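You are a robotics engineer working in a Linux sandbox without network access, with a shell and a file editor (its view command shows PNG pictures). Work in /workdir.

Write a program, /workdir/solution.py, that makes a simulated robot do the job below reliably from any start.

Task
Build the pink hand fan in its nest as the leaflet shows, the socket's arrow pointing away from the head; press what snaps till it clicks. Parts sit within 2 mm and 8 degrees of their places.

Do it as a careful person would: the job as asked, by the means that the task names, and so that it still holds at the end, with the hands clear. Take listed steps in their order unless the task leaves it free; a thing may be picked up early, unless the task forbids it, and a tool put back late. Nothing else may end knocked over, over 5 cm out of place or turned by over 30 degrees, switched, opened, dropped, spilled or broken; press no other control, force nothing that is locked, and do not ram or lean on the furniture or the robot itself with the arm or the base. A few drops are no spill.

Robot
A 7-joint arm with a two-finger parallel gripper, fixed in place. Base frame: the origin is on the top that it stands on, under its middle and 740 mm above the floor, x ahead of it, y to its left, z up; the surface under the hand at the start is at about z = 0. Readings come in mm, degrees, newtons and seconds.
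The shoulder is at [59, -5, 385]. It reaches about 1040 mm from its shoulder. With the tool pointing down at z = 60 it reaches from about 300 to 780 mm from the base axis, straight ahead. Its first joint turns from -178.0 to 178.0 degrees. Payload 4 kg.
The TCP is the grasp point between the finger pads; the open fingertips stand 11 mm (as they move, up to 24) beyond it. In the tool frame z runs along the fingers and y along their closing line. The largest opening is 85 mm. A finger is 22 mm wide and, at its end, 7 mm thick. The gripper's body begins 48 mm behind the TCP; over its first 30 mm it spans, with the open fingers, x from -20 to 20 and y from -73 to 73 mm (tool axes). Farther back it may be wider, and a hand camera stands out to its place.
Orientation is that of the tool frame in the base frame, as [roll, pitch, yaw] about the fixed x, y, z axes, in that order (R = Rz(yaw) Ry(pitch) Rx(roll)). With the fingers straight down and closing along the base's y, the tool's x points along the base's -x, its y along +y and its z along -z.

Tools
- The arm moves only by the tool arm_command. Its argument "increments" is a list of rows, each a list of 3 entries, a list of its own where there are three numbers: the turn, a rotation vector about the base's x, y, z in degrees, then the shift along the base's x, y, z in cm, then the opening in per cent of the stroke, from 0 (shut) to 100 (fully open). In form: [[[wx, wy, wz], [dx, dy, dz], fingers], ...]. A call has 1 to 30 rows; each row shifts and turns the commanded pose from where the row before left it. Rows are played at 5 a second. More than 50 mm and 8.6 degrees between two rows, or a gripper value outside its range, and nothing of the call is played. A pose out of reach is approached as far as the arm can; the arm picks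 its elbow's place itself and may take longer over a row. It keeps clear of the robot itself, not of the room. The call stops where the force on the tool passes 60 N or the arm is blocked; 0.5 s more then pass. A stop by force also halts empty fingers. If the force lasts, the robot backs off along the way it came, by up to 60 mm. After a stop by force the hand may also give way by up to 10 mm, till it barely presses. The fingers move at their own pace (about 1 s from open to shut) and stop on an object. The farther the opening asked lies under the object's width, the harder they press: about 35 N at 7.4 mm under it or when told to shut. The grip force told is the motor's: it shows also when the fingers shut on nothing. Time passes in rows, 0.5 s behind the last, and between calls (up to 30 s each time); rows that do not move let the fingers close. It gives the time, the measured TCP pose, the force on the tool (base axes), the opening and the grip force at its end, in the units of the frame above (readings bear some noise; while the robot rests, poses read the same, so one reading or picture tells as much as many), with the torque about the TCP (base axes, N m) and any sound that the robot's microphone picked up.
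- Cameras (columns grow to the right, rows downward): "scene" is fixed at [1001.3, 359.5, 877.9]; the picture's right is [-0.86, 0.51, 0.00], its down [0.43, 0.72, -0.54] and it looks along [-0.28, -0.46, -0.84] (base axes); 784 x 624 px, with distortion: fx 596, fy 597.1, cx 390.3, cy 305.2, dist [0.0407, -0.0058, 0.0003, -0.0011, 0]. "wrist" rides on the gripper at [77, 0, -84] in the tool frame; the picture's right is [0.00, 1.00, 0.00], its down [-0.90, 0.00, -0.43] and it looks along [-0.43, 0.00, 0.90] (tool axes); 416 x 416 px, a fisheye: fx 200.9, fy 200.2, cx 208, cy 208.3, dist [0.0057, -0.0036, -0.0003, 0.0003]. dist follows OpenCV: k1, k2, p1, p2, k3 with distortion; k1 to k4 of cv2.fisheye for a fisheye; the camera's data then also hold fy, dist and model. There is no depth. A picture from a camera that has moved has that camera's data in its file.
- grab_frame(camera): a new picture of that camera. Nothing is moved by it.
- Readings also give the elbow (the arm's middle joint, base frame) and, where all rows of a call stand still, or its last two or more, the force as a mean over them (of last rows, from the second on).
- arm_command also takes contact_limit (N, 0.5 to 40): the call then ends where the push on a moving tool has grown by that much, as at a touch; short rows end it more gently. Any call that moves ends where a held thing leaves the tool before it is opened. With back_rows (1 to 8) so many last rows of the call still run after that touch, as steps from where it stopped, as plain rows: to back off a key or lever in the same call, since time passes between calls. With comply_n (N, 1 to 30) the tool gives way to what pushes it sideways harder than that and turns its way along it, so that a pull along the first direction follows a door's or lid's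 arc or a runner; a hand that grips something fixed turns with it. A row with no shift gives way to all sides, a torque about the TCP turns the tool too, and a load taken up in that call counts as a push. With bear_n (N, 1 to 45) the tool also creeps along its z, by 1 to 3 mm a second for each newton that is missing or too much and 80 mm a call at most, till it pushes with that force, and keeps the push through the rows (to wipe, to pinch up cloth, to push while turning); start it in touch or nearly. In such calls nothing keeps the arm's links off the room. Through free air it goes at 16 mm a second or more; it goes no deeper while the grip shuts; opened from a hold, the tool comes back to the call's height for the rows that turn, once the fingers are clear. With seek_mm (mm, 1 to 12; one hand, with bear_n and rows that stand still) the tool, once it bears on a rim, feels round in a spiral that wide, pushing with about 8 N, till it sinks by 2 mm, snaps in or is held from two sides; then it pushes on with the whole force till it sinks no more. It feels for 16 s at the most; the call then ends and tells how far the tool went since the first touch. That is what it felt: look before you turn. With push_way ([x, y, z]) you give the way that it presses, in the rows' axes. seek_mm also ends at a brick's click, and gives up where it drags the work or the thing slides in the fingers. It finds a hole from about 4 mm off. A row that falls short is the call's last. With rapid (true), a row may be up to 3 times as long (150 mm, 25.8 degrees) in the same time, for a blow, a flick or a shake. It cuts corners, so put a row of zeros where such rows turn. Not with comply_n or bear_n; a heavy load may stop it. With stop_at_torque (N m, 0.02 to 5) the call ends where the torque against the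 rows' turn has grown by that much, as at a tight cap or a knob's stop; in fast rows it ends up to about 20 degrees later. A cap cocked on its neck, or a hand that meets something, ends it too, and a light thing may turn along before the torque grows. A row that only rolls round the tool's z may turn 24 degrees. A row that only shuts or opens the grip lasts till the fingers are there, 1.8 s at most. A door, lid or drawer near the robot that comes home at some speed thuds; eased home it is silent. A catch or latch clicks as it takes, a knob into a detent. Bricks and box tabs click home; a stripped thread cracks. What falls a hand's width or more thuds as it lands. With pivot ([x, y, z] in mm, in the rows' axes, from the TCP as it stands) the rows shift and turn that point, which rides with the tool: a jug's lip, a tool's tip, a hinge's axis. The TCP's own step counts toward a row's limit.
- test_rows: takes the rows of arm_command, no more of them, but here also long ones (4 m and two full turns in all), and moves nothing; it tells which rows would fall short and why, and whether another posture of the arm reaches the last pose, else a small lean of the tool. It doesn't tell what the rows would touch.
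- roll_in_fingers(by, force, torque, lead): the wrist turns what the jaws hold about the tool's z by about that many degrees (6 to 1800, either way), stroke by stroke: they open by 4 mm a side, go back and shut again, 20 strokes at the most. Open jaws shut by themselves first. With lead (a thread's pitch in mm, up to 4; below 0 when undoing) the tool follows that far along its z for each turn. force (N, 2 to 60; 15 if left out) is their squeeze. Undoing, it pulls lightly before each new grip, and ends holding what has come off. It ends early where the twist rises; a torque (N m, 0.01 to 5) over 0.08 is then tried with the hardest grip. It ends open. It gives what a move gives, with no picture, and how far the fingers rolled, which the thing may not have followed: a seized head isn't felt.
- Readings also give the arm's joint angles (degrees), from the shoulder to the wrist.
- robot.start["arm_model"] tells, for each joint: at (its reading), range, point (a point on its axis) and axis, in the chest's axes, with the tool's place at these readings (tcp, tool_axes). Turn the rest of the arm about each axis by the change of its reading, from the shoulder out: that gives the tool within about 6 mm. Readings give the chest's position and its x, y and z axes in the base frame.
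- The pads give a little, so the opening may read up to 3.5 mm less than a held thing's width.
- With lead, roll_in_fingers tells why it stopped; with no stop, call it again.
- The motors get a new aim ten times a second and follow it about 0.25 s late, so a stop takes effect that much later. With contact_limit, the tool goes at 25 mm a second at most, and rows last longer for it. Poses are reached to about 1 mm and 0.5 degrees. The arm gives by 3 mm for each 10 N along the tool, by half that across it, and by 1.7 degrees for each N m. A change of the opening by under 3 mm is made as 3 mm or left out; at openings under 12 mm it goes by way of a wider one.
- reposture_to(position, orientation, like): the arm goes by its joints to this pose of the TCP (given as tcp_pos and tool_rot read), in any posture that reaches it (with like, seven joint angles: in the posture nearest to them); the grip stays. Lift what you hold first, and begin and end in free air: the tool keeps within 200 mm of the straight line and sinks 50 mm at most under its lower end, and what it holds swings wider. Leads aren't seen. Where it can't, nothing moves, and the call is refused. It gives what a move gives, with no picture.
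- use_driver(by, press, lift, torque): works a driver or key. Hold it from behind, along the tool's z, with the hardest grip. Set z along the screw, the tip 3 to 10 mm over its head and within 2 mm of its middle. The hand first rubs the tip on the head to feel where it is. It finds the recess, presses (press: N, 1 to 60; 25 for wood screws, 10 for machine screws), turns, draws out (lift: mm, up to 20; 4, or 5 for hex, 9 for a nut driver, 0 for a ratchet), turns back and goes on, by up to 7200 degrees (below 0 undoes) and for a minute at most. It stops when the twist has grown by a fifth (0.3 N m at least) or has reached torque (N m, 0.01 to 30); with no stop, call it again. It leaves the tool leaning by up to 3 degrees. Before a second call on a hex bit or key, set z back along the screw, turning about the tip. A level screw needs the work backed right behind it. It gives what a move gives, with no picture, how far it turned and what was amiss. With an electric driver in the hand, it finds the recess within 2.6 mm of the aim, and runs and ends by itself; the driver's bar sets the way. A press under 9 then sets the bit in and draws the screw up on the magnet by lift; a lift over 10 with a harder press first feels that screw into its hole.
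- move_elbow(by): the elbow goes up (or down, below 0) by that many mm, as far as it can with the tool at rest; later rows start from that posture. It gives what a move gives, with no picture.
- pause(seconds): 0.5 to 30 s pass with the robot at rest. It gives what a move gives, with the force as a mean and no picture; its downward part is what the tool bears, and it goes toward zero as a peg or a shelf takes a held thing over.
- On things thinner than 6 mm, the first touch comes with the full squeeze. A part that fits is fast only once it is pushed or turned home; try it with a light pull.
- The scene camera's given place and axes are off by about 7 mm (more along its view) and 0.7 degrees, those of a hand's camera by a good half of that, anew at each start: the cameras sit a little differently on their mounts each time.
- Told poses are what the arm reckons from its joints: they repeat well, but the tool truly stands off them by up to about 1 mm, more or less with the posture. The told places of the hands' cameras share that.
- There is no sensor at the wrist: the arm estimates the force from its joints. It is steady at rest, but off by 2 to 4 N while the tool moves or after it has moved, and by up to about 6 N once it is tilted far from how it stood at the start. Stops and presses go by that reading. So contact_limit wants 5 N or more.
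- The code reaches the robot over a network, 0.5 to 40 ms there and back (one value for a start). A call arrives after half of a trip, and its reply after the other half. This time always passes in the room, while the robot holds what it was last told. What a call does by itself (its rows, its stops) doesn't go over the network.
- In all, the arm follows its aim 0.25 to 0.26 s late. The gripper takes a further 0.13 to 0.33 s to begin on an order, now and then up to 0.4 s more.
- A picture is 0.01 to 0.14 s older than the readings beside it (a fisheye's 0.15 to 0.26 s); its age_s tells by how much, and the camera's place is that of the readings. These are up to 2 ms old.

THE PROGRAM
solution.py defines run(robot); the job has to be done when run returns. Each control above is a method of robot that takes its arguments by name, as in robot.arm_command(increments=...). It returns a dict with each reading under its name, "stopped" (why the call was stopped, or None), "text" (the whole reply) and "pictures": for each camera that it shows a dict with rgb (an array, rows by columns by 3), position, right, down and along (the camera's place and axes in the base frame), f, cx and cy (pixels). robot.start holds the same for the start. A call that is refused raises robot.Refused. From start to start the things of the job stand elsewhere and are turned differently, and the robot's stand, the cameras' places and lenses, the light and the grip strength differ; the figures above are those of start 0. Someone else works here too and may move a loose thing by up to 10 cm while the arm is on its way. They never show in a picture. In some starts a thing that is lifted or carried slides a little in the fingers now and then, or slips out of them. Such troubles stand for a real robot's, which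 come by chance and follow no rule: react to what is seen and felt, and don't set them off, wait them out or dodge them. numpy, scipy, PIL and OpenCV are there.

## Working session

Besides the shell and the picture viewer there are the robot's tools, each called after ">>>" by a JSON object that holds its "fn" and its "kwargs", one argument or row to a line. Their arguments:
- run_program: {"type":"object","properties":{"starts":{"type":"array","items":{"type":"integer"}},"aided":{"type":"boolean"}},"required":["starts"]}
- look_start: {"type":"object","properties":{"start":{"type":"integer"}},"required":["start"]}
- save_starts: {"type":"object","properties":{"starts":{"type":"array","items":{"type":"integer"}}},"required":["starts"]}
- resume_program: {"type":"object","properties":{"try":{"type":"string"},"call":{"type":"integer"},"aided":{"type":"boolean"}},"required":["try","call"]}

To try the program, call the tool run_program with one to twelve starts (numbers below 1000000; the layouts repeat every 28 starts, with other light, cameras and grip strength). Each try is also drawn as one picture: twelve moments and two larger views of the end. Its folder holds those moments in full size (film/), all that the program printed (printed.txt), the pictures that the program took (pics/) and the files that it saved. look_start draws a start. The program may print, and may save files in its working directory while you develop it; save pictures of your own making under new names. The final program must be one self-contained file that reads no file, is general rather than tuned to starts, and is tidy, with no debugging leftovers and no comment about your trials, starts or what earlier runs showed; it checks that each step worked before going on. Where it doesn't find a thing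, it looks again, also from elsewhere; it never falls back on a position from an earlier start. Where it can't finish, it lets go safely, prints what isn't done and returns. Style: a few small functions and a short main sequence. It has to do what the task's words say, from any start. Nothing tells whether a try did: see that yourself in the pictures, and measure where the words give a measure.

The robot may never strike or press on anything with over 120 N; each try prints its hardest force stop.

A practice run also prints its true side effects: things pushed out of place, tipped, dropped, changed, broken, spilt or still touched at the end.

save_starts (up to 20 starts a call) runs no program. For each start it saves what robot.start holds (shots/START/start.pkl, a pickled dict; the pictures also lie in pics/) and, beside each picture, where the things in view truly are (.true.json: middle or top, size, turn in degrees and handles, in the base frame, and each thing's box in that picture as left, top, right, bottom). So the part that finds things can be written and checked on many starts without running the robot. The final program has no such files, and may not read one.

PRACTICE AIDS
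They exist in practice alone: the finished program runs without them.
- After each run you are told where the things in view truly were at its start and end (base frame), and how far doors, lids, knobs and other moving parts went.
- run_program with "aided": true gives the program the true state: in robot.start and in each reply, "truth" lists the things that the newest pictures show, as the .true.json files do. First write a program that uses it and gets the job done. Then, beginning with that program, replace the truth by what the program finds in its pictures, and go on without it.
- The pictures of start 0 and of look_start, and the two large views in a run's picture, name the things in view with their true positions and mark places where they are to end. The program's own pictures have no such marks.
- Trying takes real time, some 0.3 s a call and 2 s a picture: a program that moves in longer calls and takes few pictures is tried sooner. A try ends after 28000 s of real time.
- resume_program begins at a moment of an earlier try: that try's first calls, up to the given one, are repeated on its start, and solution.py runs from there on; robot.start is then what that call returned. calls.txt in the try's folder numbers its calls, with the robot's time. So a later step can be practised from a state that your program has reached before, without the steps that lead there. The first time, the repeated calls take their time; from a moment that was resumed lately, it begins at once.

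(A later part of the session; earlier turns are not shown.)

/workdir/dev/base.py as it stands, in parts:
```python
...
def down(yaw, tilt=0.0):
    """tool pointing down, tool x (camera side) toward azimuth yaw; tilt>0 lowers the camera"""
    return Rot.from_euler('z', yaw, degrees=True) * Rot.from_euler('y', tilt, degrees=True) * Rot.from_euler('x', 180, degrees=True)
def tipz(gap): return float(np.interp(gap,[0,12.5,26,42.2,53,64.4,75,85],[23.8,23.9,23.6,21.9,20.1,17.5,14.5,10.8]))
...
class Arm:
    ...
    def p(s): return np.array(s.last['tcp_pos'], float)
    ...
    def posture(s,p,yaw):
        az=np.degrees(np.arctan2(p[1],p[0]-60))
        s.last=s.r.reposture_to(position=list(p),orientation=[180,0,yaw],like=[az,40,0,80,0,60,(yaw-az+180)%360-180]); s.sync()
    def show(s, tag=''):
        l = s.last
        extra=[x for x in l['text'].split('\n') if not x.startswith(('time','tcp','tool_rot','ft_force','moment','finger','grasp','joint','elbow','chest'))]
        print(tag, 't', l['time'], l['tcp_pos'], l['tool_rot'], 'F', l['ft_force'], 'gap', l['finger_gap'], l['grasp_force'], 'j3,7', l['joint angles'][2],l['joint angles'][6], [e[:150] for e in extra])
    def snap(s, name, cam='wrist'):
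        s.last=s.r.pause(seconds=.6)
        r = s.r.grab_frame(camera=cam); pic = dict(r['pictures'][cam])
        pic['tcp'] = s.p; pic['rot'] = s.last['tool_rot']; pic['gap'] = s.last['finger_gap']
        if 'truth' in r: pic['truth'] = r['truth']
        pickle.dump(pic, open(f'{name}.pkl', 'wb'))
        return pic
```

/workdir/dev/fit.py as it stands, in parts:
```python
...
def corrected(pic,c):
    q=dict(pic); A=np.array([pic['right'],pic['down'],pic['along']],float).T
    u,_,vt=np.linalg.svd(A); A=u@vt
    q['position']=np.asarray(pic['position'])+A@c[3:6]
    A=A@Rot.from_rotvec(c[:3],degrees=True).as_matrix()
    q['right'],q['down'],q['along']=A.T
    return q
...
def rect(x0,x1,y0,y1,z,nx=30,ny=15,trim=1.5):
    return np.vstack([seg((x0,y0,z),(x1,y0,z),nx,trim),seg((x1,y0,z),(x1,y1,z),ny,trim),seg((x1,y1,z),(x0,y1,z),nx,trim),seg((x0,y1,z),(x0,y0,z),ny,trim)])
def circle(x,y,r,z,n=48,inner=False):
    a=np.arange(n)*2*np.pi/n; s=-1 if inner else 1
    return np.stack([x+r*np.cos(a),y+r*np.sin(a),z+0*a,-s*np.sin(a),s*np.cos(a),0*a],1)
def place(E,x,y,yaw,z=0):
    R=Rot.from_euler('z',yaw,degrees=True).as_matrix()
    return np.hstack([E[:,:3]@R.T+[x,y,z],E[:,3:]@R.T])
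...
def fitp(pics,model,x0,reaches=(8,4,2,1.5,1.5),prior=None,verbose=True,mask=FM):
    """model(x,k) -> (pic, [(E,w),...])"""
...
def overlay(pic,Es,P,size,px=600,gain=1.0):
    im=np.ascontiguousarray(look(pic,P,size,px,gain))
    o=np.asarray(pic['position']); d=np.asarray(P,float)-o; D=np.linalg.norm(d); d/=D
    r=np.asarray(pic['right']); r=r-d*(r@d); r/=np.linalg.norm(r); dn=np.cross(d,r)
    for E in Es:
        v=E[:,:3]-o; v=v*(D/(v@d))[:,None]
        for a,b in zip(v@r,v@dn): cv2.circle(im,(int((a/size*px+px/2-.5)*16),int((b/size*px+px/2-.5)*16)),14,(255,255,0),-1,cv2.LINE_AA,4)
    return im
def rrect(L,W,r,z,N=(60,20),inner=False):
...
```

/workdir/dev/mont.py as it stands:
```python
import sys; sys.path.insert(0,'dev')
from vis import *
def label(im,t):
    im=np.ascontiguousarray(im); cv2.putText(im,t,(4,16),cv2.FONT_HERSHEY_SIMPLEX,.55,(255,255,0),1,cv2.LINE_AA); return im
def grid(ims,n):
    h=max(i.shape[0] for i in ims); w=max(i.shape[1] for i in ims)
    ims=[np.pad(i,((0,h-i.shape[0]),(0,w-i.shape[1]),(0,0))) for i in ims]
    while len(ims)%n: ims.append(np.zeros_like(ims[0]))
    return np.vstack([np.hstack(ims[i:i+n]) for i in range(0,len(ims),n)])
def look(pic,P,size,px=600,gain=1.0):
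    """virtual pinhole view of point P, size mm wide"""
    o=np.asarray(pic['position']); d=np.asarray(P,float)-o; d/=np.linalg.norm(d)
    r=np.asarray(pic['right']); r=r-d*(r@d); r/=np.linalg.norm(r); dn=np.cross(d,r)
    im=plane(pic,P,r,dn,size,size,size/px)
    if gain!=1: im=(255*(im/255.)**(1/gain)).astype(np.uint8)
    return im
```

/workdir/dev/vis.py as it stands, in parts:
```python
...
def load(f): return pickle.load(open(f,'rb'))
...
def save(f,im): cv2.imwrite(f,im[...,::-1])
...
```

View /workdir/v/a.png

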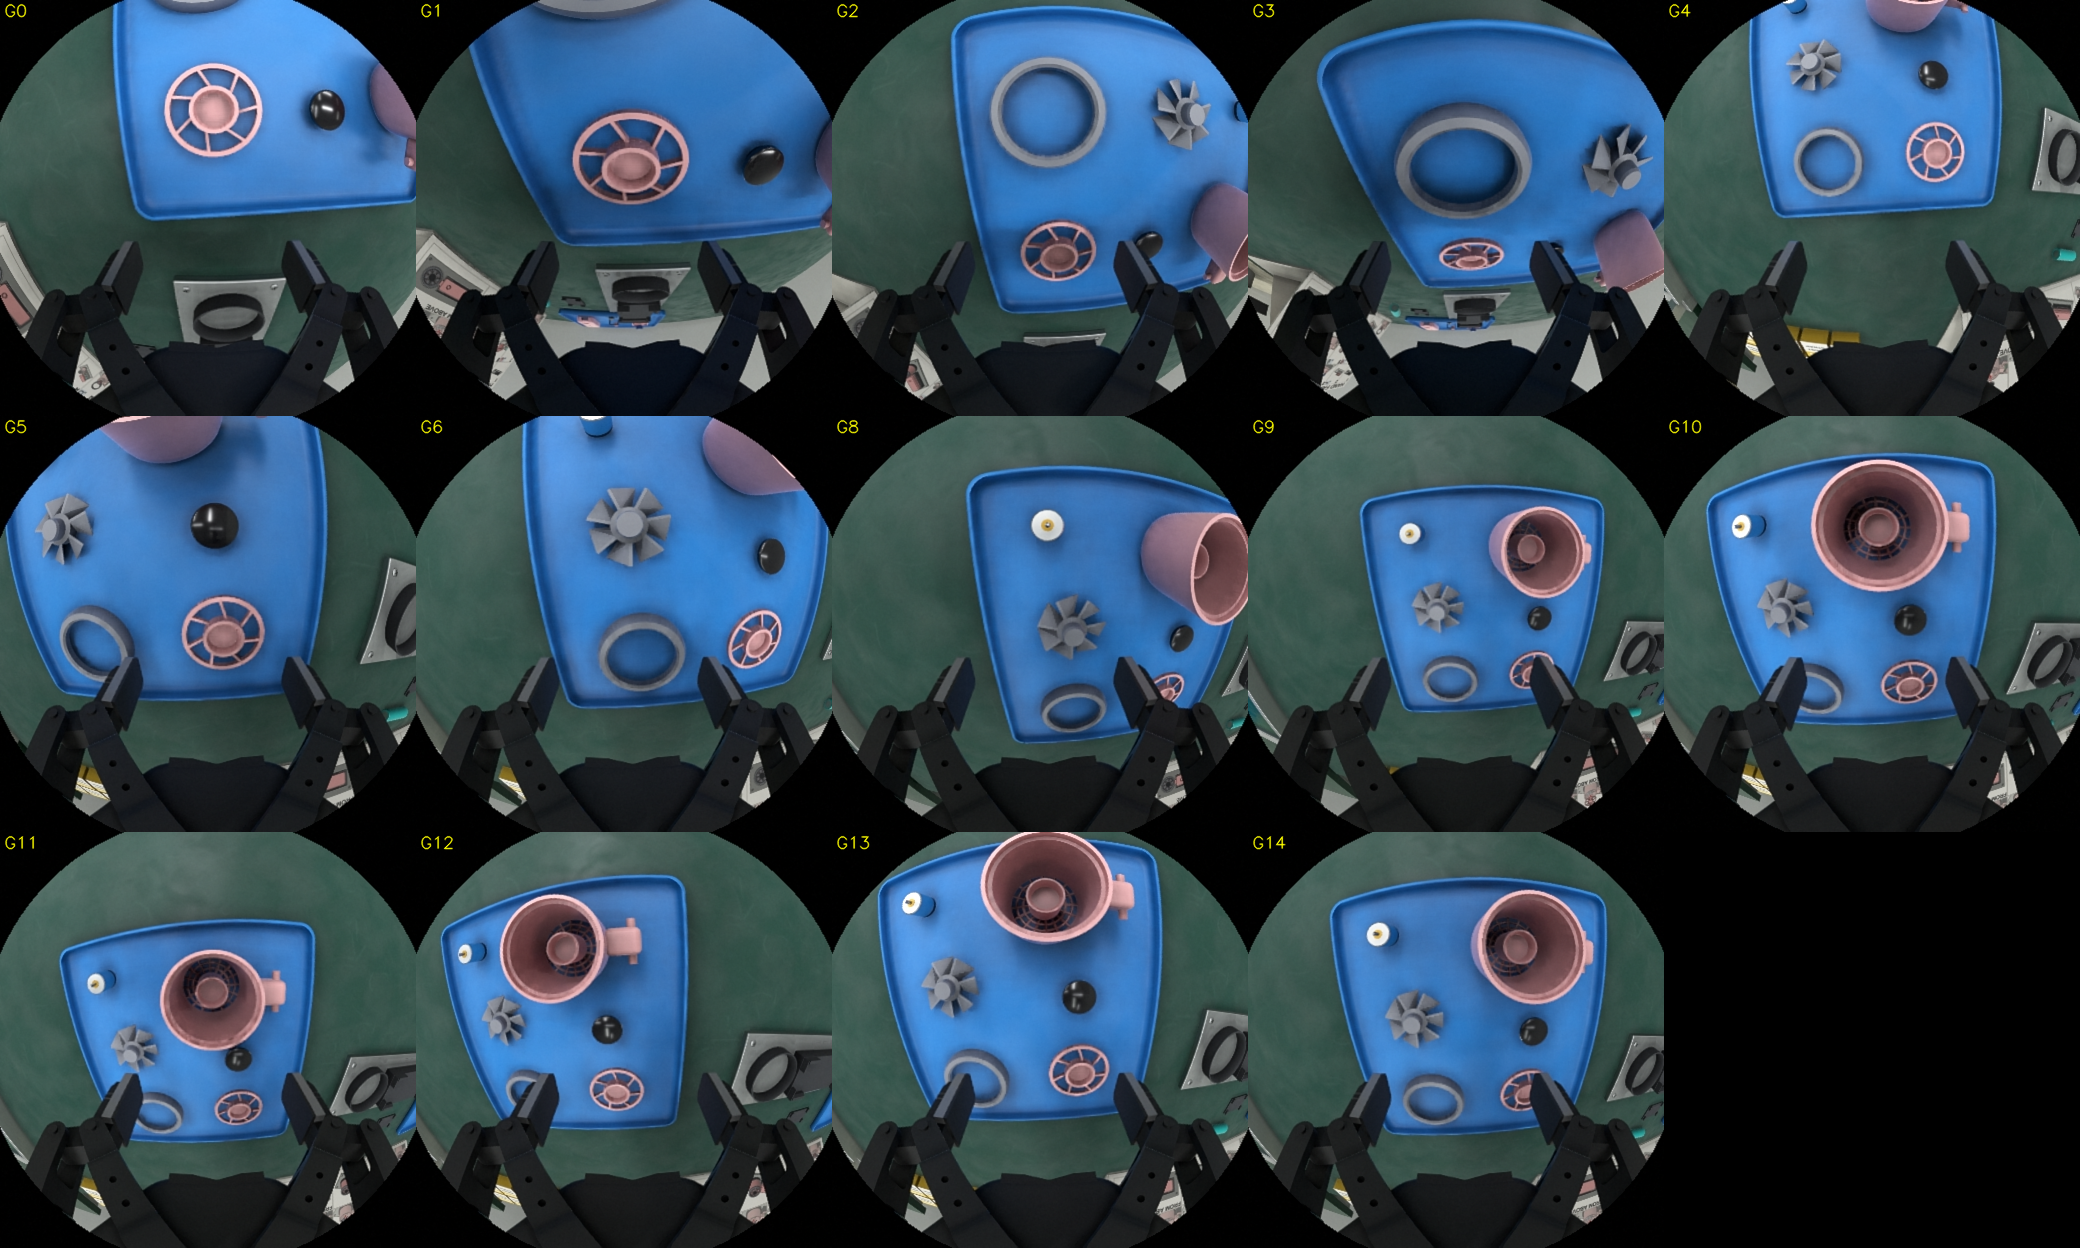

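View /workdir/v/b.png

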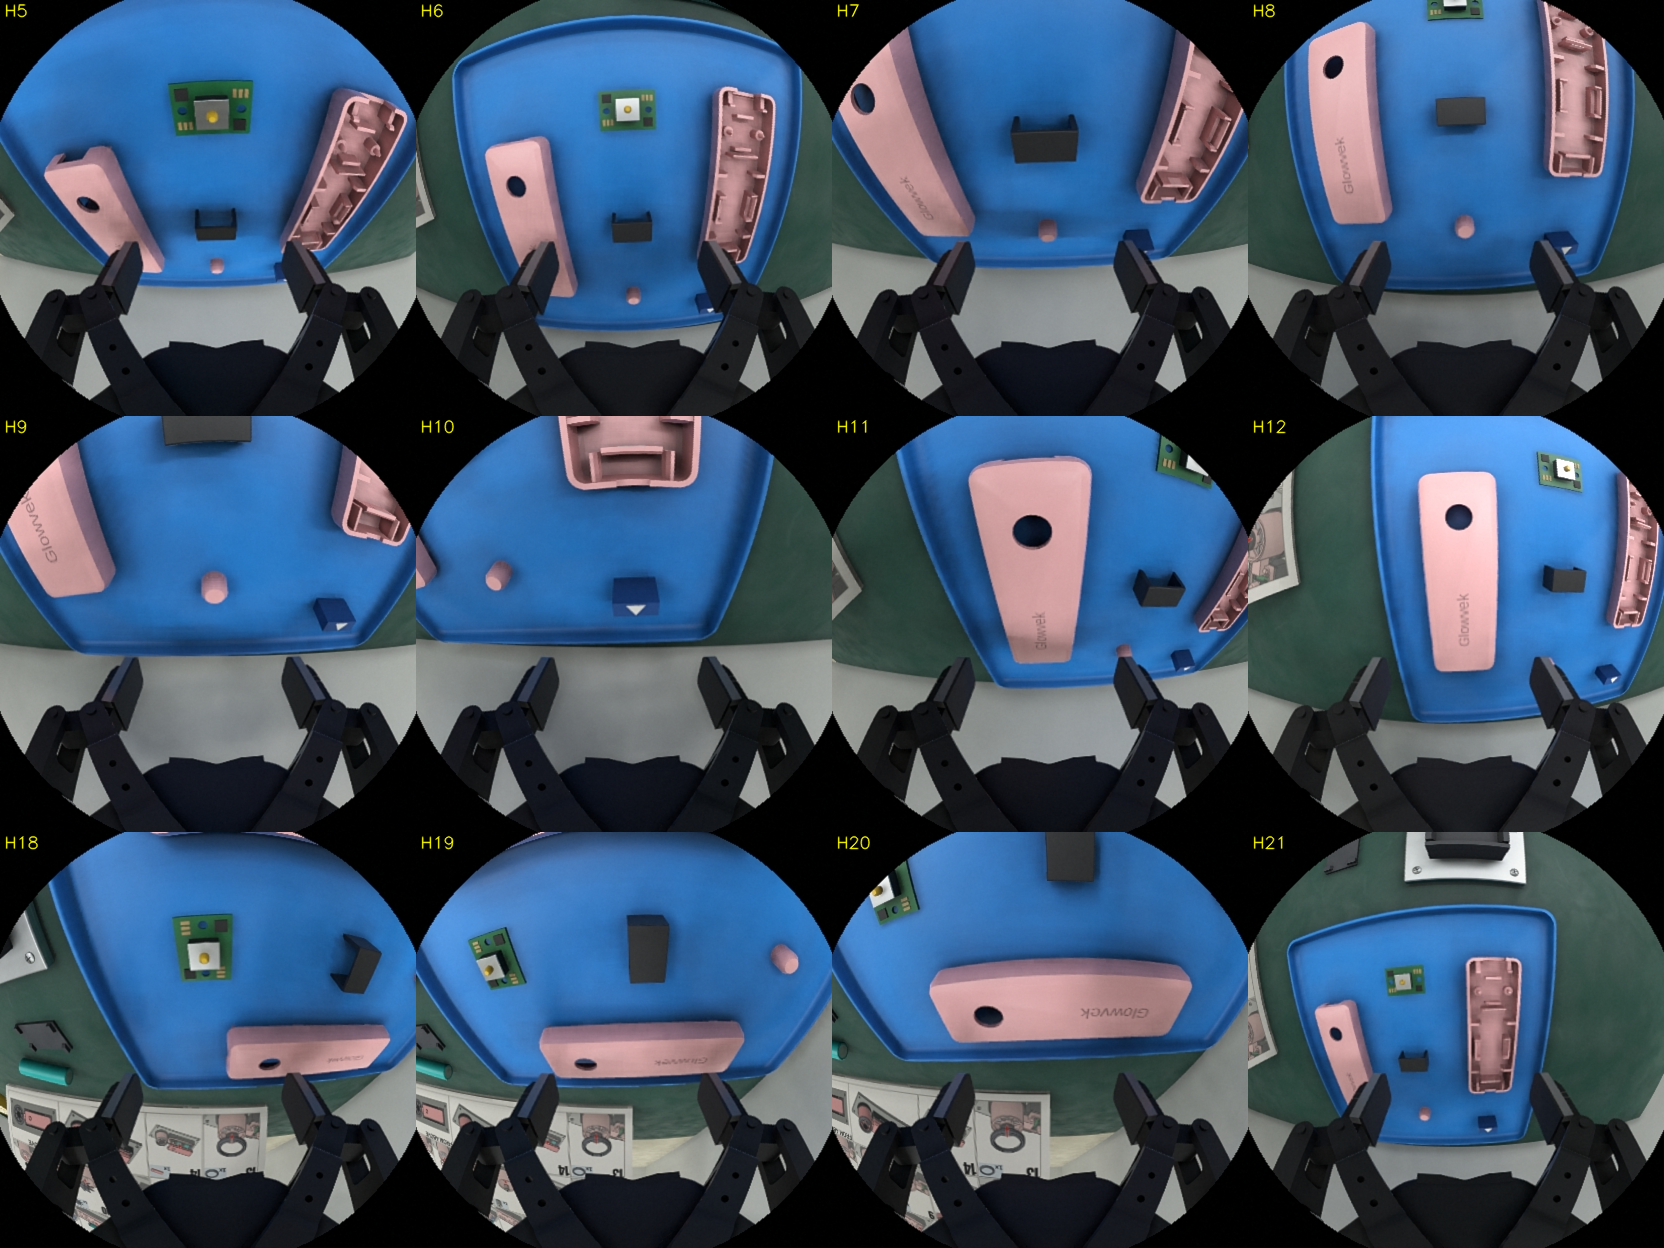

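```bash
cd /workdir; cat > dev/c8.py <<'E'
from fit import *
np.set_printoptions(suppress=True,linewidth=200)
D='runs/009_start0/'; cal=np.load('v/cal009.npy')[:6]
def P(*ns): return [corrected(load(D+n+'.pkl'),cal) for n in ns]
R=(1,0,0); NB=(0,0,-1); NR=(-1,0,0)
ims=[]
def go(name,pics,mod,x0,size,show=2,**k):
    m=lambda x,k:(pics[k],[(place(E,*x[:3]),w) for E,w in mod(x[3:])])
    x=fitp(pics,m,x0,reaches=k.get('reaches',(5,3,2,1.5)),prior=lambda x:(x-x0)*.02); print(name,x.round(2))
    for k in range(min(show,len(pics))): ims.append(label(overlay(pics[k],[e for e,w in m(x,k)[1]],(*x[:2],x[3]),size,400,1.2),name))
    return x
go('housing',P('G10','G12','G11','G13','G14'),lambda d:[(circle(0,0,d[1],d[0]),R),(circle(0,0,d[2],d[0],inner=True),R),(circle(0,0,d[4],d[3],24),R)],[777,180,94,57,27.3,25,30,10],100)
go('motor',P('G8','G9','G10','G13','G14'),lambda d:[(circle(0,0,d[1],d[0],24),R)],[787,266,0,24,8],40)
go('grille',P('G0','G1','G2','G5','G4'),lambda d:[(circle(0,0,d[1],d[0]),R),(circle(0,0,d[3],d[2]),R)],[648,149,0,7,25,11,13],70)
go('ring',P('G2','G3','G4','G6'),lambda d:[(circle(0,0,d[1],d[0]),R),(circle(0,0,d[2],d[0],inner=True),R)],[639,239,0,13,29,24],80)
go('imp',P('G6','G5','G8','G2','G3'),lambda d:[(circle(0,0,d[1],d[0],24),R)],[722,248,0,20,6.5],60)
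go('cap',P('G5','G0','G6','G10'),lambda d:[(circle(0,0,d[1],d[0],24),NB)],[713,156,0,8,12],40)
go('board',P('H6','H5','H18','H12','H19'),lambda d:[(rect(-d[1],d[1],-d[2],d[2],d[0],10,14),NB),(rect(-d[4],d[4],-d[4],d[4],d[3],6,6),R)],[617,-277,93,5,11,15,10,6],50)
go('clip',P('H8','H19','H7'),lambda d:[(rect(-d[1],d[1],-d[2],d[2],d[0],8,12),NB)],[620,-347,93,18,7,12],50)
go('cover',P('H12','H11','H20'),lambda d:[(rrect(d[1],d[2],6,d[0]),R),(circle(d[3],0,d[4],d[0],20,True),R)],[555,-349,93,21,120,40,34,7],140)
save('v/a.png',grid(ims,5))
E
python dev/c8.py
```

```text
med|res| ['0.08(63)', '0.17(93)', '0.16(95)', '0.08(88)', '0.13(119)']
housing [777.21 180.19  75.88  57.19  28.09  26.28  31.29  10.49]
med|res| ['0.13(24)', '0.19(24)', '0.17(24)', '0.08(24)', '0.18(24)']
motor [786.4  265.95   0.07  25.04   7.38]
med|res| ['1.36(6)', '0.05(3)', '0.62(1)', '0.58(10)']
grille [648.92 149.71   7.44   7.    25.    10.36  16.4 ]
med|res| ['0.09(8)', '0.27(9)', '0.15(55)', '0.20(49)']
ring [640.08 239.12  -2.43  13.72  28.62  25.39]
med|res| ['0.10(24)', '0.34(24)', '0.15(23)', '0.37(24)', '0.11(24)']
imp [722.42 248.58  -0.    20.11   6.14]
med|res| ['0.27(24)', '0.29(24)', '0.46(24)', '0.18(24)']
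cap [713.68 155.95  -2.47  10.26  12.41]
med|res| ['0.38(72)', '0.16(72)', '0.26(72)', '0.27(72)', '0.37(71)']
board [ 617.06 -276.18   92.68    5.01   11.79   15.69   11.25    5.96]
med|res| ['0.48(33)', '0.20(32)', '0.18(31)']
clip [ 620.08 -345.84   92.81   17.97    7.06   12.01]
med|res| ['0.17(196)', '0.18(188)', '0.25(183)']
cover [ 555.37 -348.9    92.71   19.5   116.99   37.73   34.24    6.9 ]
```

View /workdir/v/a.png

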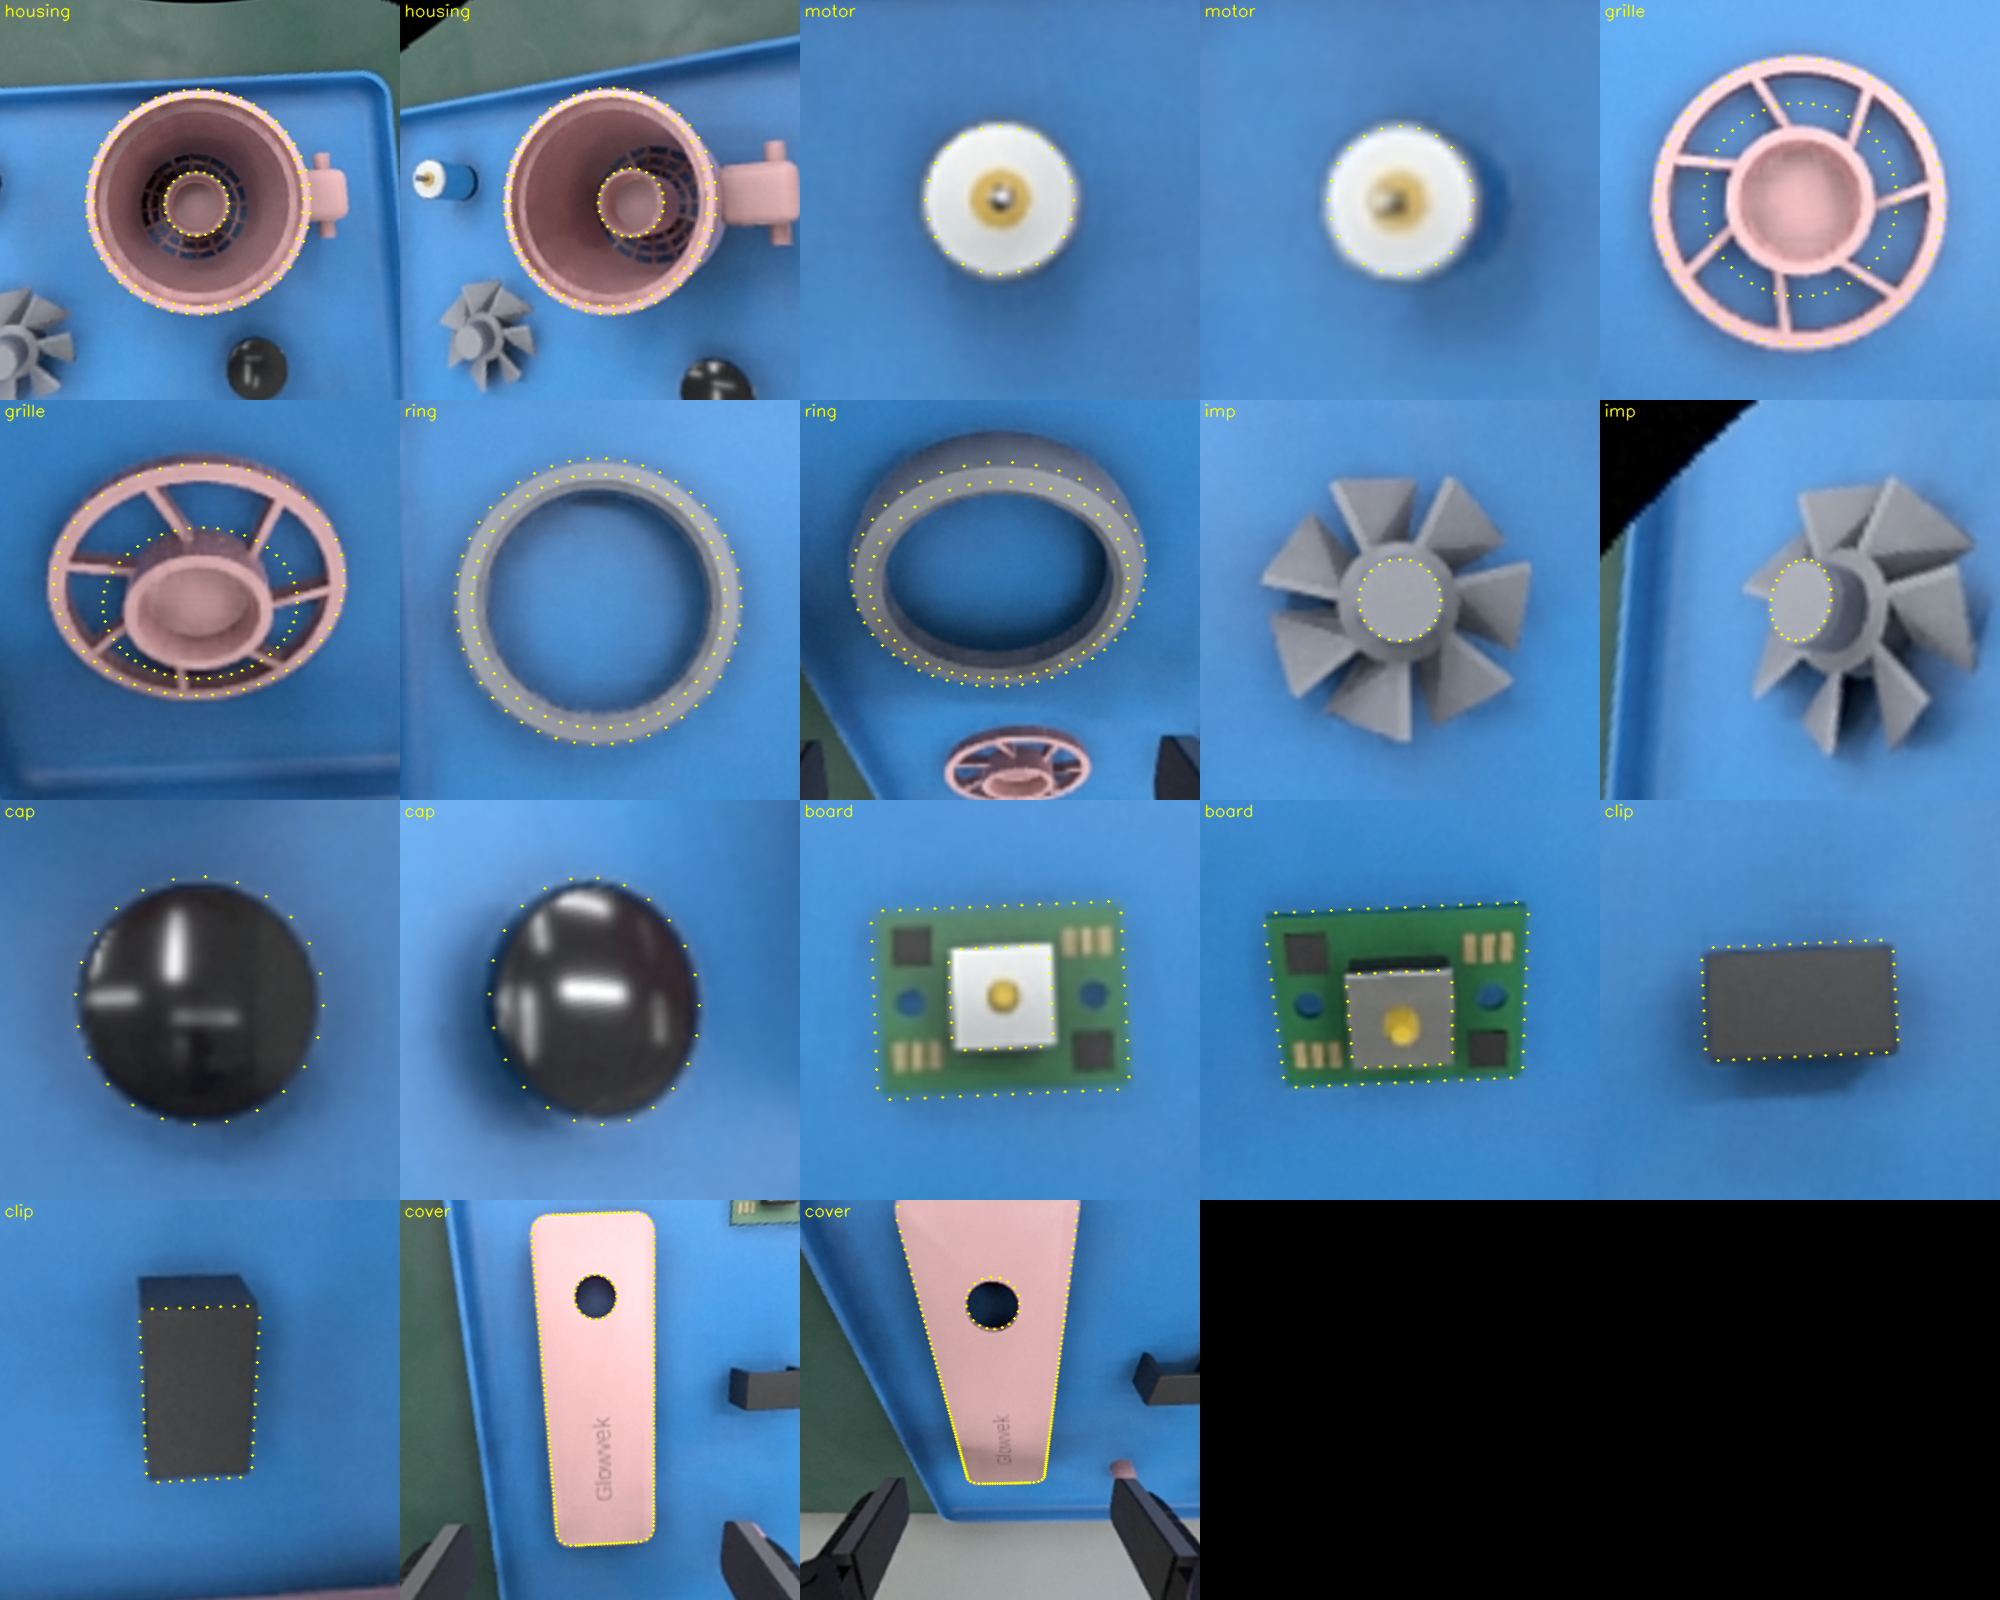

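```bash
cd /workdir; python - <<'E'
s=open('dev/c8.py').read()
s=s.replace("prior=lambda x:(x-x0)*.02)","prior=lambda x:(x-x0)*np.where(np.arange(len(x))==2,100 if x0[2]==0 else .02,.02))")
s=s.replace("[777,180,94,57","[777,180,0,57")
s=s[:s.index("go('board'")]+'''
go('button',P('H9','H10','H8','H7','H19'),lambda d:[(circle(0,0,d[1],d[0],16),R)],[623,-416,0,14,5],30)
go('block',P('H10','H9','H8','H12','H21'),lambda d:[(rect(-d[1],d[1],-d[2],d[2],d[0],6,12,1),NB)],[692.3,-428,93,22,4,10],40)
save('v/a.png',grid(ims,4))
'''
open('dev/c9.py','w').write(s)
E
python dev/c9.py
```

```text
med|res| ['0.08(120)', '0.14(120)', '0.14(120)', '0.12(104)', '0.24(119)']
housing [777.13 180.18   0.    57.3   27.87  26.08  31.41  10.43]
med|res| ['0.13(24)', '0.19(24)', '0.16(24)', '0.08(24)', '0.18(24)']
motor [786.39 265.95   0.    25.04   7.38]
med|res| ['0.14(96)', '0.41(96)', '0.16(96)', '0.23(96)', '0.12(96)']
grille [648.87 149.55  -0.     7.31  25.46  11.36  12.35]
med|res| ['0.16(96)', '0.36(90)', '0.31(96)', '0.14(92)']
ring [639.95 238.96  -0.    13.23  27.98  22.89]
med|res| ['0.09(24)', '0.34(24)', '0.15(23)', '0.38(24)', '0.12(24)']
imp [722.42 248.58   0.    20.11   6.14]
med|res| ['0.25(24)', '0.22(24)', '0.39(24)', '0.19(24)']
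cap [713.67 155.97  -0.    10.46  12.29]
med|res| ['0.30(16)', '0.21(16)', '0.34(16)', '0.29(16)', '0.31(16)']
button [ 623.38 -416.25   -0.     14.28    4.26]
med|res| ['0.12(27)', '0.18(22)', '0.14(12)', '0.44(23)', '0.30(29)']
block [ 692.23 -429.7    93.4    22.26    2.2    10.07]
```

View /workdir/v/a.png

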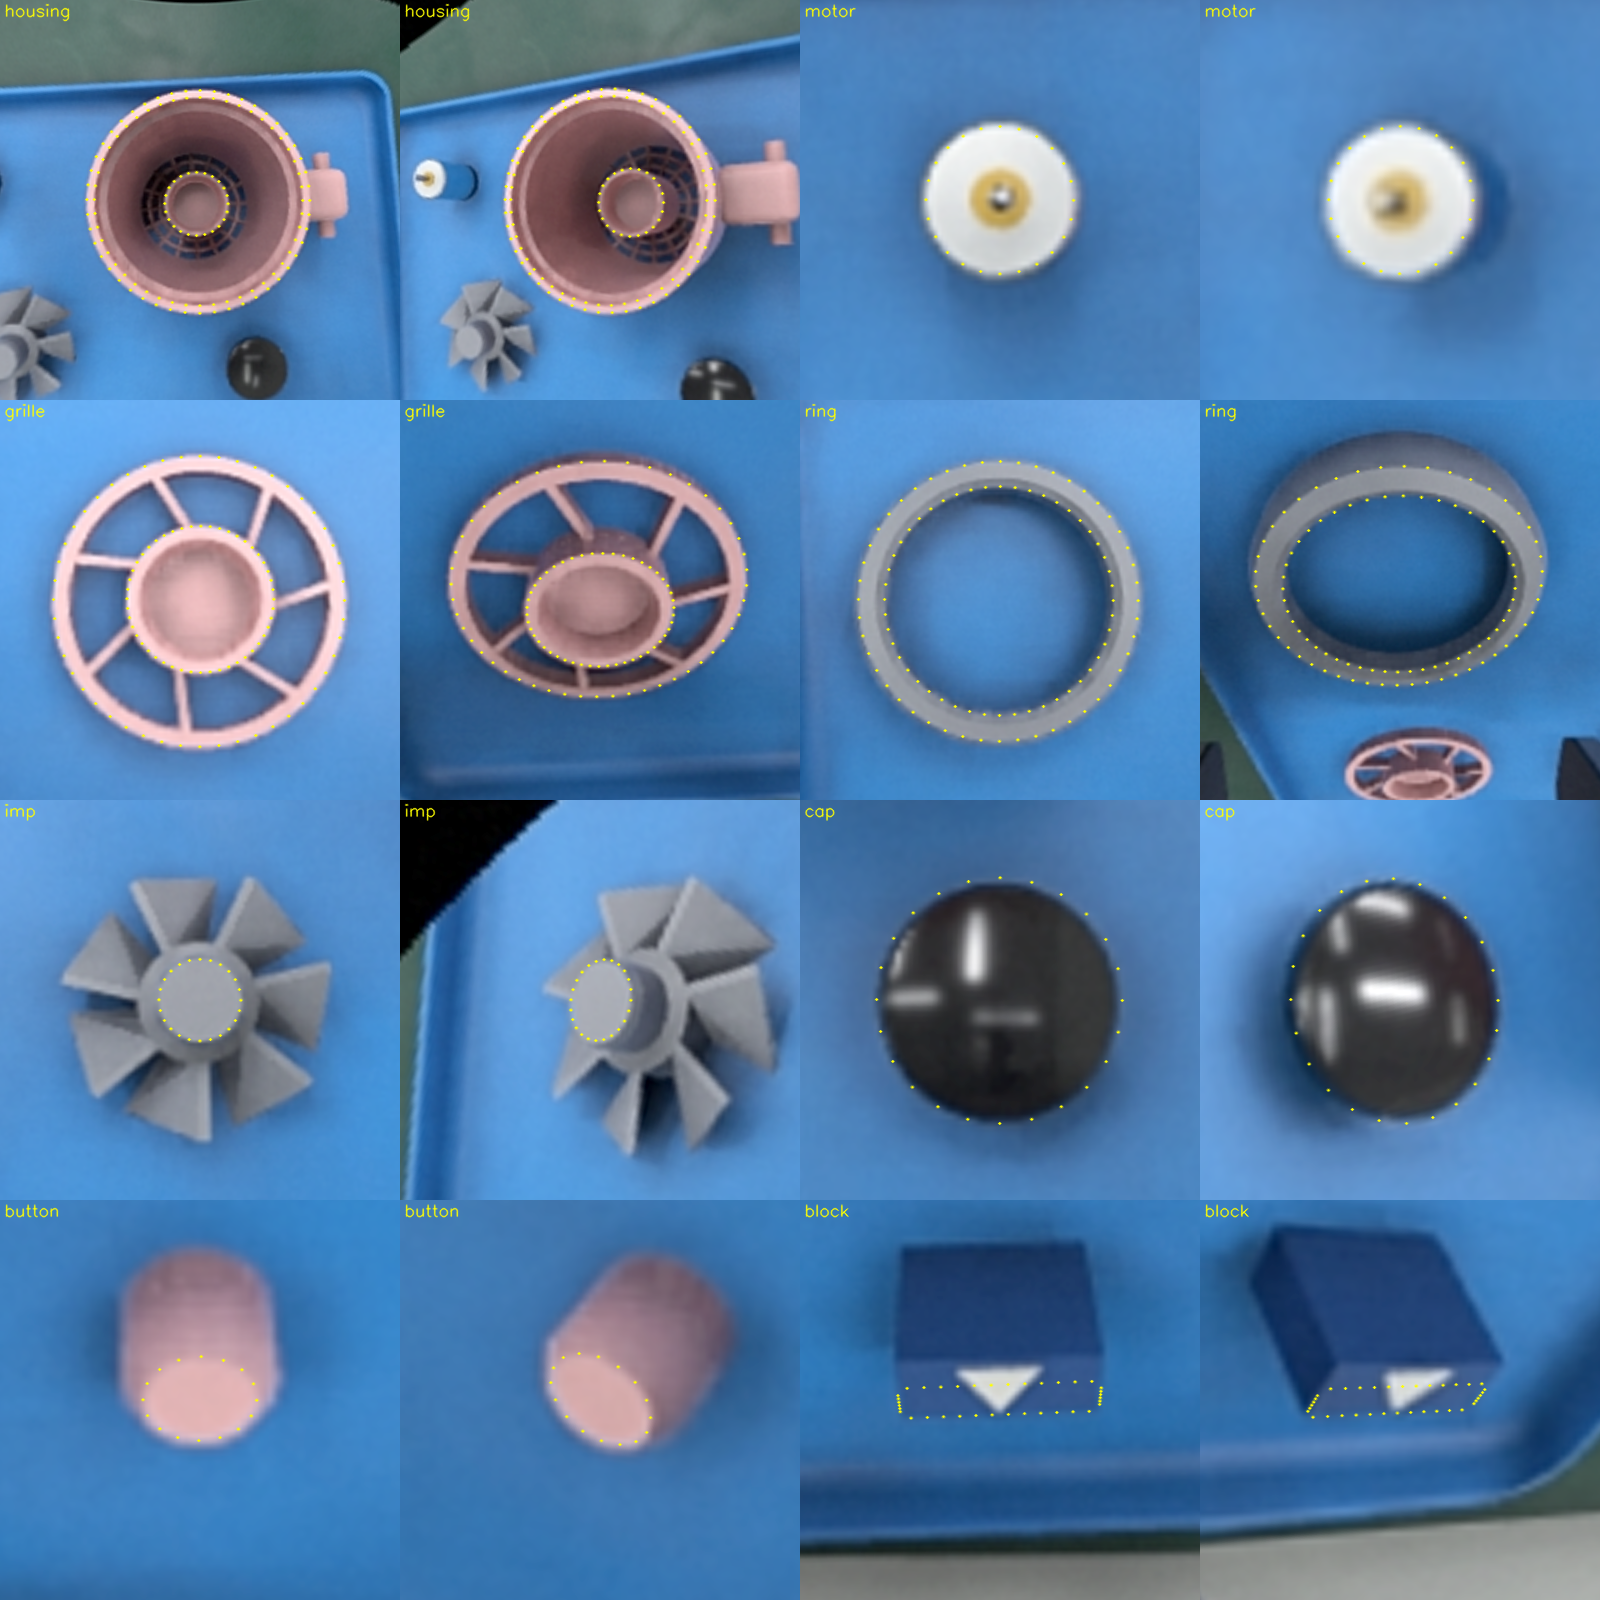

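```bash
cd /workdir; ls shots/0 shots/0/pics; python - <<'E'
import json,glob,numpy as np
print(open(glob.glob('shots/0/pics/*scene*.true.json')[0]).read()[:700])
E
```

```text
shots/0:
pics
start.pkl

shots/0/pics:
000_scene.json
000_scene.png
000_scene.true.json
000_wrist.json
000_wrist.png
000_wrist.true.json
{"time_s": 0.0, "things": [{"name": "ribbed handle shell", "centre": [688.0, -318.0, 11.0], "size": [120.0, 40.0, 13.0], "yaw": 93.0, "tilt": 0, "foot_top_z": [4.0, 17.0], "box": [330, 202, 378, 252]}, {"name": "charging socket block", "centre": [693.0, -428.0, 14.0], "size": [8.0, 20.0, 19.0], "yaw": 93.0, "tilt": 0, "foot_top_z": [4.0, 23.0], "box": [319, 184, 331, 196]}, {"name": "fan battery cell", "centre": [514.0, -111.0, 9.0], "size": [65.0, 18.0, 18.0], "yaw": 78.0, "tilt": 11, "foot_top_z": [-2.0, 20.0], "box": [479, 248, 502, 281]}, {"name": "switch board", "centre": [618.0, -277.0, 10.0], "size": [23.0, 31.0, 11.0], "yaw": 93.0, "tilt": 0, "foot_top_z": [4.0, 15.0], "box": [386, 2
```

```bash
cd /workdir; cat > dev/c10.py <<'E'
import json,glob,numpy as np,pickle
short={'ribbed handle shell':'shell','charging socket block':'block','fan battery cell':'cell','cell clip':'clip','switch board':'board','button cap':'button','head housing':'housing','small motor':'motor','loose impeller':'imp','front grille':'grille','display cap':'cap','front ring':'ring','handle cover':'cover'}
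def truth(s):
    d={}
    for c in ('wrist','scene'):
        for t in json.load(open(f'shots/{s}/pics/000_{c}.true.json'))['things']: d[short.get(t['name'],t['name'])]=t
    return d
if __name__=='__main__':
  for s in range(28):
    T=truth(s); out=[]
    for n in short.values():
        if n not in T: out.append(f'{n}:?'); continue
        c=np.array(T[n]['centre']); yaw=np.radians(T[n]['yaw']); u=np.array([np.cos(yaw),np.sin(yaw),0])
        r=np.hypot(c[0]-60,c[1])
        if n in('housing','motor','imp','grille','cap','ring'): u=np.array([c[0]-60,c[1],0])/r
        best=None
        for a in sorted(range(-40,41),key=abs):
            w=c+[0,0,22]+309.5*(np.cos(np.radians(a))*np.array([0,0,1])+np.sin(np.radians(a))*u)
            if 250<np.linalg.norm(w-[60,0,385])<726: best=a;break
        if best!=0: out.append(f'{n}:{r:.0f}/{best}')
    k=[n for n in T if 'tray' in n]
    print(s,[(int(T[n]['centre'][0]),int(T[n]['centre'][1]),int(T[n]['yaw'])) for n in k],' '.join(out))
E
python dev/c10.py
```

```text
0 [(624, -346, 93)] block:764/13 housing:738/-3 motor:774/-10
1 [(573, -300, 88)] 
2 [] block:743/8
3 [] shell:746/13 block:794/None button:728/2
4 [(736, -199, -173)] block:762/8 button:771/10 motor:229/4 cover:734/2
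5 [(607, 191, 89)] block:754/11
6 [(615, -248, 90)] motor:742/-4
7 [(618, -247, 87)] 
8 [(616, -341, 89)] block:753/10 motor:737/-3
9 [] housing:729/-1 motor:792/-13 imp:731/-2
10 [(629, 267, 76), (567, -252, 89)] motor:729/-1
11 [(654, -294, 90)] block:760/15 housing:735/-2 motor:747/-5
12 [(701, 263, 99)] shell:731/5 block:767/31 housing:751/-5 motor:786/-12
13 [(640, -247, 92)] block:727/1 motor:766/-8
14 [] shell:747/11 block:800/35 button:735/4 motor:780/-11
15 [] block:771/21 housing:736/-2 motor:751/-5
16 [(708, 262, 94)] housing:752/-5 motor:795/-14 imp:730/-1
17 [] shell:757/16 block:813/None button:748/8 motor:730/-1
18 [(635, -397, 92), (663, 156, 60)] shell:738/5 block:802/28 button:740/5
19 [(648, 274, 118)] motor:728/-1
20 [] housing:736/-2 motor:816/-18 imp:765/-8
21 [(619, -297, 91)] block:732/3
22 [(619, 215, 63)] 
23 [] housing:746/-4 motor:806/-16 imp:746/-4
24 [(614, -294, 89), (647, 260, 90)] block:725/1 motor:740/-3
25 [(610, -389, 87), (566, 148, 85)] block:776/19
26 [(615, -348, 90)] block:756/11 motor:739/-3
27 [(549, -342, 88)] 
```

```bash
cd /workdir; cat > dev/e6.py <<'E'
RING=np.array([664.6,-16.5]); NY=90.04
def nest(X): return RING+(X-96.5)*np.array([np.cos(np.radians(NY)),np.sin(np.radians(NY))])
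def pct(g): return float(np.clip(g/.851,0,100))
def tcp(xy,ztip,R,w): return np.array([xy[0],xy[1],ztip])-R.apply([0,0,tipz(w)])
def pick(a,name,xy,yaw,w,ztip,tilt=0,extra=12):
    R=down(yaw,tilt); p=tcp(xy,ztip,R,w)
    a.go([*a.ap[:2],max(a.ap[2],110)]); a.go([*p[:2],110],R,pct(w+extra)); a.go(p+[0,0,15]); a.go(p,contact_limit=8); a.show(name+' down')
    a.go(grip=0,hold=1); a.show(name+' shut'); a.go(a.ap+[0,0,20],step=10); a.go([*a.ap[:2],125]); a.show(name+' up'); a.snap(name+'_held')
def put(a,name,xy,yaw,w,ztip,tilt=0,above=12,force=20,extra=5):
    R=down(yaw,tilt); p=tcp(xy,ztip,R,w)
    a.go([*p[:2],125],R); a.go(p+[0,0,above+10]);a.go(p+[0,0,above],step=5); a.snap(name+'_over'); a.show(name+' over')
    a.go(p-[0,0,8],step=4,contact_limit=6); a.show(name+' touch dz %.1f'%(a.p[2]-p[2]))
    if force:
        a.go(a.ap-[0,0,20],step=4,contact_limit=force); a.show(name+' push dz %.1f'%(a.p[2]-p[2]))
    a.go(grip=pct(w+extra),hold=1); a.show(name+' open')
    a.go(a.ap+[0,0,20],step=10); a.go([*a.ap[:2],110],grip=100)
def view(a,name,X,z=75):
    R=down(NY); a.go([*(nest(X)-R.apply([77,0,0])[:2]),max(z,a.ap[2])],R,100); a.go([*a.ap[:2],z]); a.snap(name)
def run(robot):
    a=Arm(robot); a.go([600,-230,300]); a.posture([640,-230,200],90)
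    pick(a,'shell',(687.0,-318.2),92.7,40,6.5); put(a,'shell',nest(0),NY,40,27.5,force=0); view(a,'v_shell',0)
    pick(a,'block',(692.3,-428),92.9,20,15,15); put(a,'block0',(680,-310),92.9,20,15,15,force=0)
    pick(a,'block1',(680,-310),92.9,20,16.5); put(a,'block',nest(-53.3),NY,20,39.5,above=14); view(a,'v_block',-30)
    pick(a,'cell',(513.5,-111),78,18,6.5); put(a,'cell',nest(-13.5),NY,18,33.5,above=20,force=0); view(a,'v_cell',-10)
E
cat dev/base.py dev/e6.py > solution.py
```

```text
(no output)
```

>>> {"fn": "run_program", "kwargs": {
  "starts": [0],
  "aided": true
}}

```text
start 0: the program ran to its end; ended at 104 s after 87 calls; force stops 0; side effects: none; picture: runs/010_start0/film.png
truly, at the start (base frame, mm): ribbed handle shell middle [688.0, -318.0, 11.0], turned 93.0 degrees; charging socket block middle [693.0, -428.0, 14.0], turned 93.0 degrees; fan battery cell middle [514.0, -111.0, 9.0], turned 78.0 degrees; switch board middle [618.0, -277.0, 10.0], turned 93.0 degrees; head housing middle [778.0, 170.0, 31.0], turned 94.0 degrees; small motor middle [787.0, 266.0, 19.0], turned 94.0 degrees; front grille middle [649.0, 149.0, 8.0], turned 94.0 degrees; cell clip middle [621.0, -347.0, 11.0], turned 93.0 degrees; button cap middle [624.0, -416.0, 10.0], turned 93.0 degrees; loose impeller middle [723.0, 248.0, 12.0], turned 94.0 degrees; display cap middle [714.0, 156.0, 8.0], turned 94.0 degrees; front ring middle [640.0, 239.0, 9.0], turned 94.0 degrees; handle cover middle [556.0, -349.0, 13.0], turned 93.0 degrees; hand fan leaflet middle [341.0, -136.0, 133.0], turned 89.0 degrees; handle parts tray middle [624.0, -346.0, 7.0], turned 93.0 degrees
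truly, at the end (base frame, mm): ribbed handle shell middle [665.0, -113.0, 32.0], turned 90.0 degrees; charging socket block middle [665.0, -166.0, 37.0], turned 90.0 degrees; fan battery cell middle [665.0, -127.0, 36.0], turned 90.0 degrees; switch board middle [618.0, -277.0, 10.0], turned 93.0 degrees; head housing middle [778.0, 170.0, 31.0], turned 94.0 degrees; small motor middle [787.0, 266.0, 19.0], turned 94.0 degrees; front grille middle [649.0, 149.0, 8.0], turned 94.0 degrees; cell clip middle [621.0, -347.0, 11.0], turned 93.0 degrees; button cap middle [624.0, -416.0, 10.0], turned 93.0 degrees; loose impeller middle [723.0, 248.0, 12.0], turned 94.0 degrees; display cap middle [714.0, 156.0, 8.0], turned 94.0 degrees; front ring middle [640.0, 239.0, 9.0], turned 94.0 degrees; handle cover middle [556.0, -350.0, 13.0], turned 93.0 degrees; handle parts tray middle [624.0, -346.0, 7.0], turned 93.0 degrees; hand fan leaflet middle [341.0, -136.0, 133.0], turned 89.0 degrees; head parts tray middle [711.0, 198.0, 7.0], turned 94.0 degrees
-303.9, 37.9] [179.9, 15.0, 92.7] F [1.5, -0.1, 1.9] gap 20.1 34.6 j3,7 15.4 111.6 ["stopped in row 6: the force on the tool changed by as much as was asked; the commanded pose now lies on the row's line, as far along as the tool got"]
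block0 open t 56.1 [679.7, -303.6, 37.7] [179.9, 15.0, 92.7] F [1.6, -0.7, 1.3] gap 24.8 0.0 j3,7 15.4 111.6 ['mean force: [1.64, -0.54, 1.46]']
block1 down t 62.0 [680.0, -309.8, 39.6] [-179.9, 0.0, 93.1] F [-0.8, -1.2, 0.4] gap 31.7 0.0 j3,7 5.6 121.9 []
block1 shut t 63.7 [680.0, -309.7, 39.8] [-179.9, 0.0, 93.1] F [-0.7, -1.3, 0.7] gap 20.1 34.9 j3,7 5.6 121.9 ['mean force: [-0.79, -1.24, 0.55]']
block1 up t 65.5 [679.9, -309.6, 125.1] [-179.8, 0.0, 93.1] F [-1.3, 0.6, -0.3] gap 20.1 34.9 j3,7 5.2 121.6 []
block over t 71.0 [665.0, -166.5, 77.3] [-180.0, 0.1, 90.4] F [-0.2, -0.6, 0.1] gap 20.1 35.4 j3,7 7.4 110.8 ['mean force: [-0.15, -0.62, 0.09]']
block touch dz -0.5 t 72.7 [664.8, -166.1, 62.7] [-180.0, 0.1, 90.4] F [-0.6, -1.3, 2.5] gap 20.1 34.7 j3,7 7.0 110.7 ["stopped in row 6: the force on the tool changed by as much as was asked; the commanded pose now lies on the row's line, as far along as the tool got"]
block push dz -0.5 t 74.2 [665.6, -166.4, 62.7] [-180.0, 0.1, 90.4] F [-0.4, -1.1, 2.0] gap 20.1 35.0 j3,7 6.8 110.5 ["stopped in row 5: the force on the tool changed by as much as was asked; the commanded pose now lies on the row's line, as far along as the tool got"]
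block open t 75.3 [664.8, -165.9, 62.6] [-180.0, 0.1, 90.4] F [0.4, -1.0, 2.1] gap 24.8 0.1 j3,7 6.8 110.5 ['mean force: [0.13, -1.01, 2.06]']
cell down t 86.8 [513.1, -111.1, 30.5] [179.9, -0.1, 78.2] F [-0.9, 0.4, -0.8] gap 30.0 0.1 j3,7 5.7 102.8 []
cell shut t 88.3 [513.2, -111.1, 30.5] [179.9, -0.1, 78.2] F [-0.9, 0.1, -1.0] gap 17.5 35.1 j3,7 5.7 102.8 ['mean force: [-0.91, 0.17, -0.9]']
cell up t 90.2 [513.3, -111.2, 125.1] [179.9, -0.1, 78.2] F [-1.3, 0.3, -0.7] gap 17.5 35.3 j3,7 9.2 102.0 []
cell over t 95.7 [664.1, -126.6, 77.5] [180.0, 0.3, 89.7] F [-0.8, 1.4, -0.3] gap 17.5 34.7 j3,7 7.0 106.3 ['mean force: [-0.87, 1.34, -0.31]']
cell touch dz 4.0 t 97.7 [665.0, -126.9, 61.3] [180.0, 0.3, 89.7] F [-2.0, 0.7, -0.1] gap 17.5 35.1 j3,7 6.7 106.2 ["stopped in row 7: the force on the tool changed by as much as was asked; the commanded pose now lies on the row's line, as far along as the tool got"]
cell open t 99.0 [665.0, -126.9, 61.2] [180.0, 0.3, 89.7] F [-1.6, 0.7, -0.5] gap 22.8 0.0 j3,7 6.7 106.2 ['mean force: [-1.66, 0.75, -0.4]']
```

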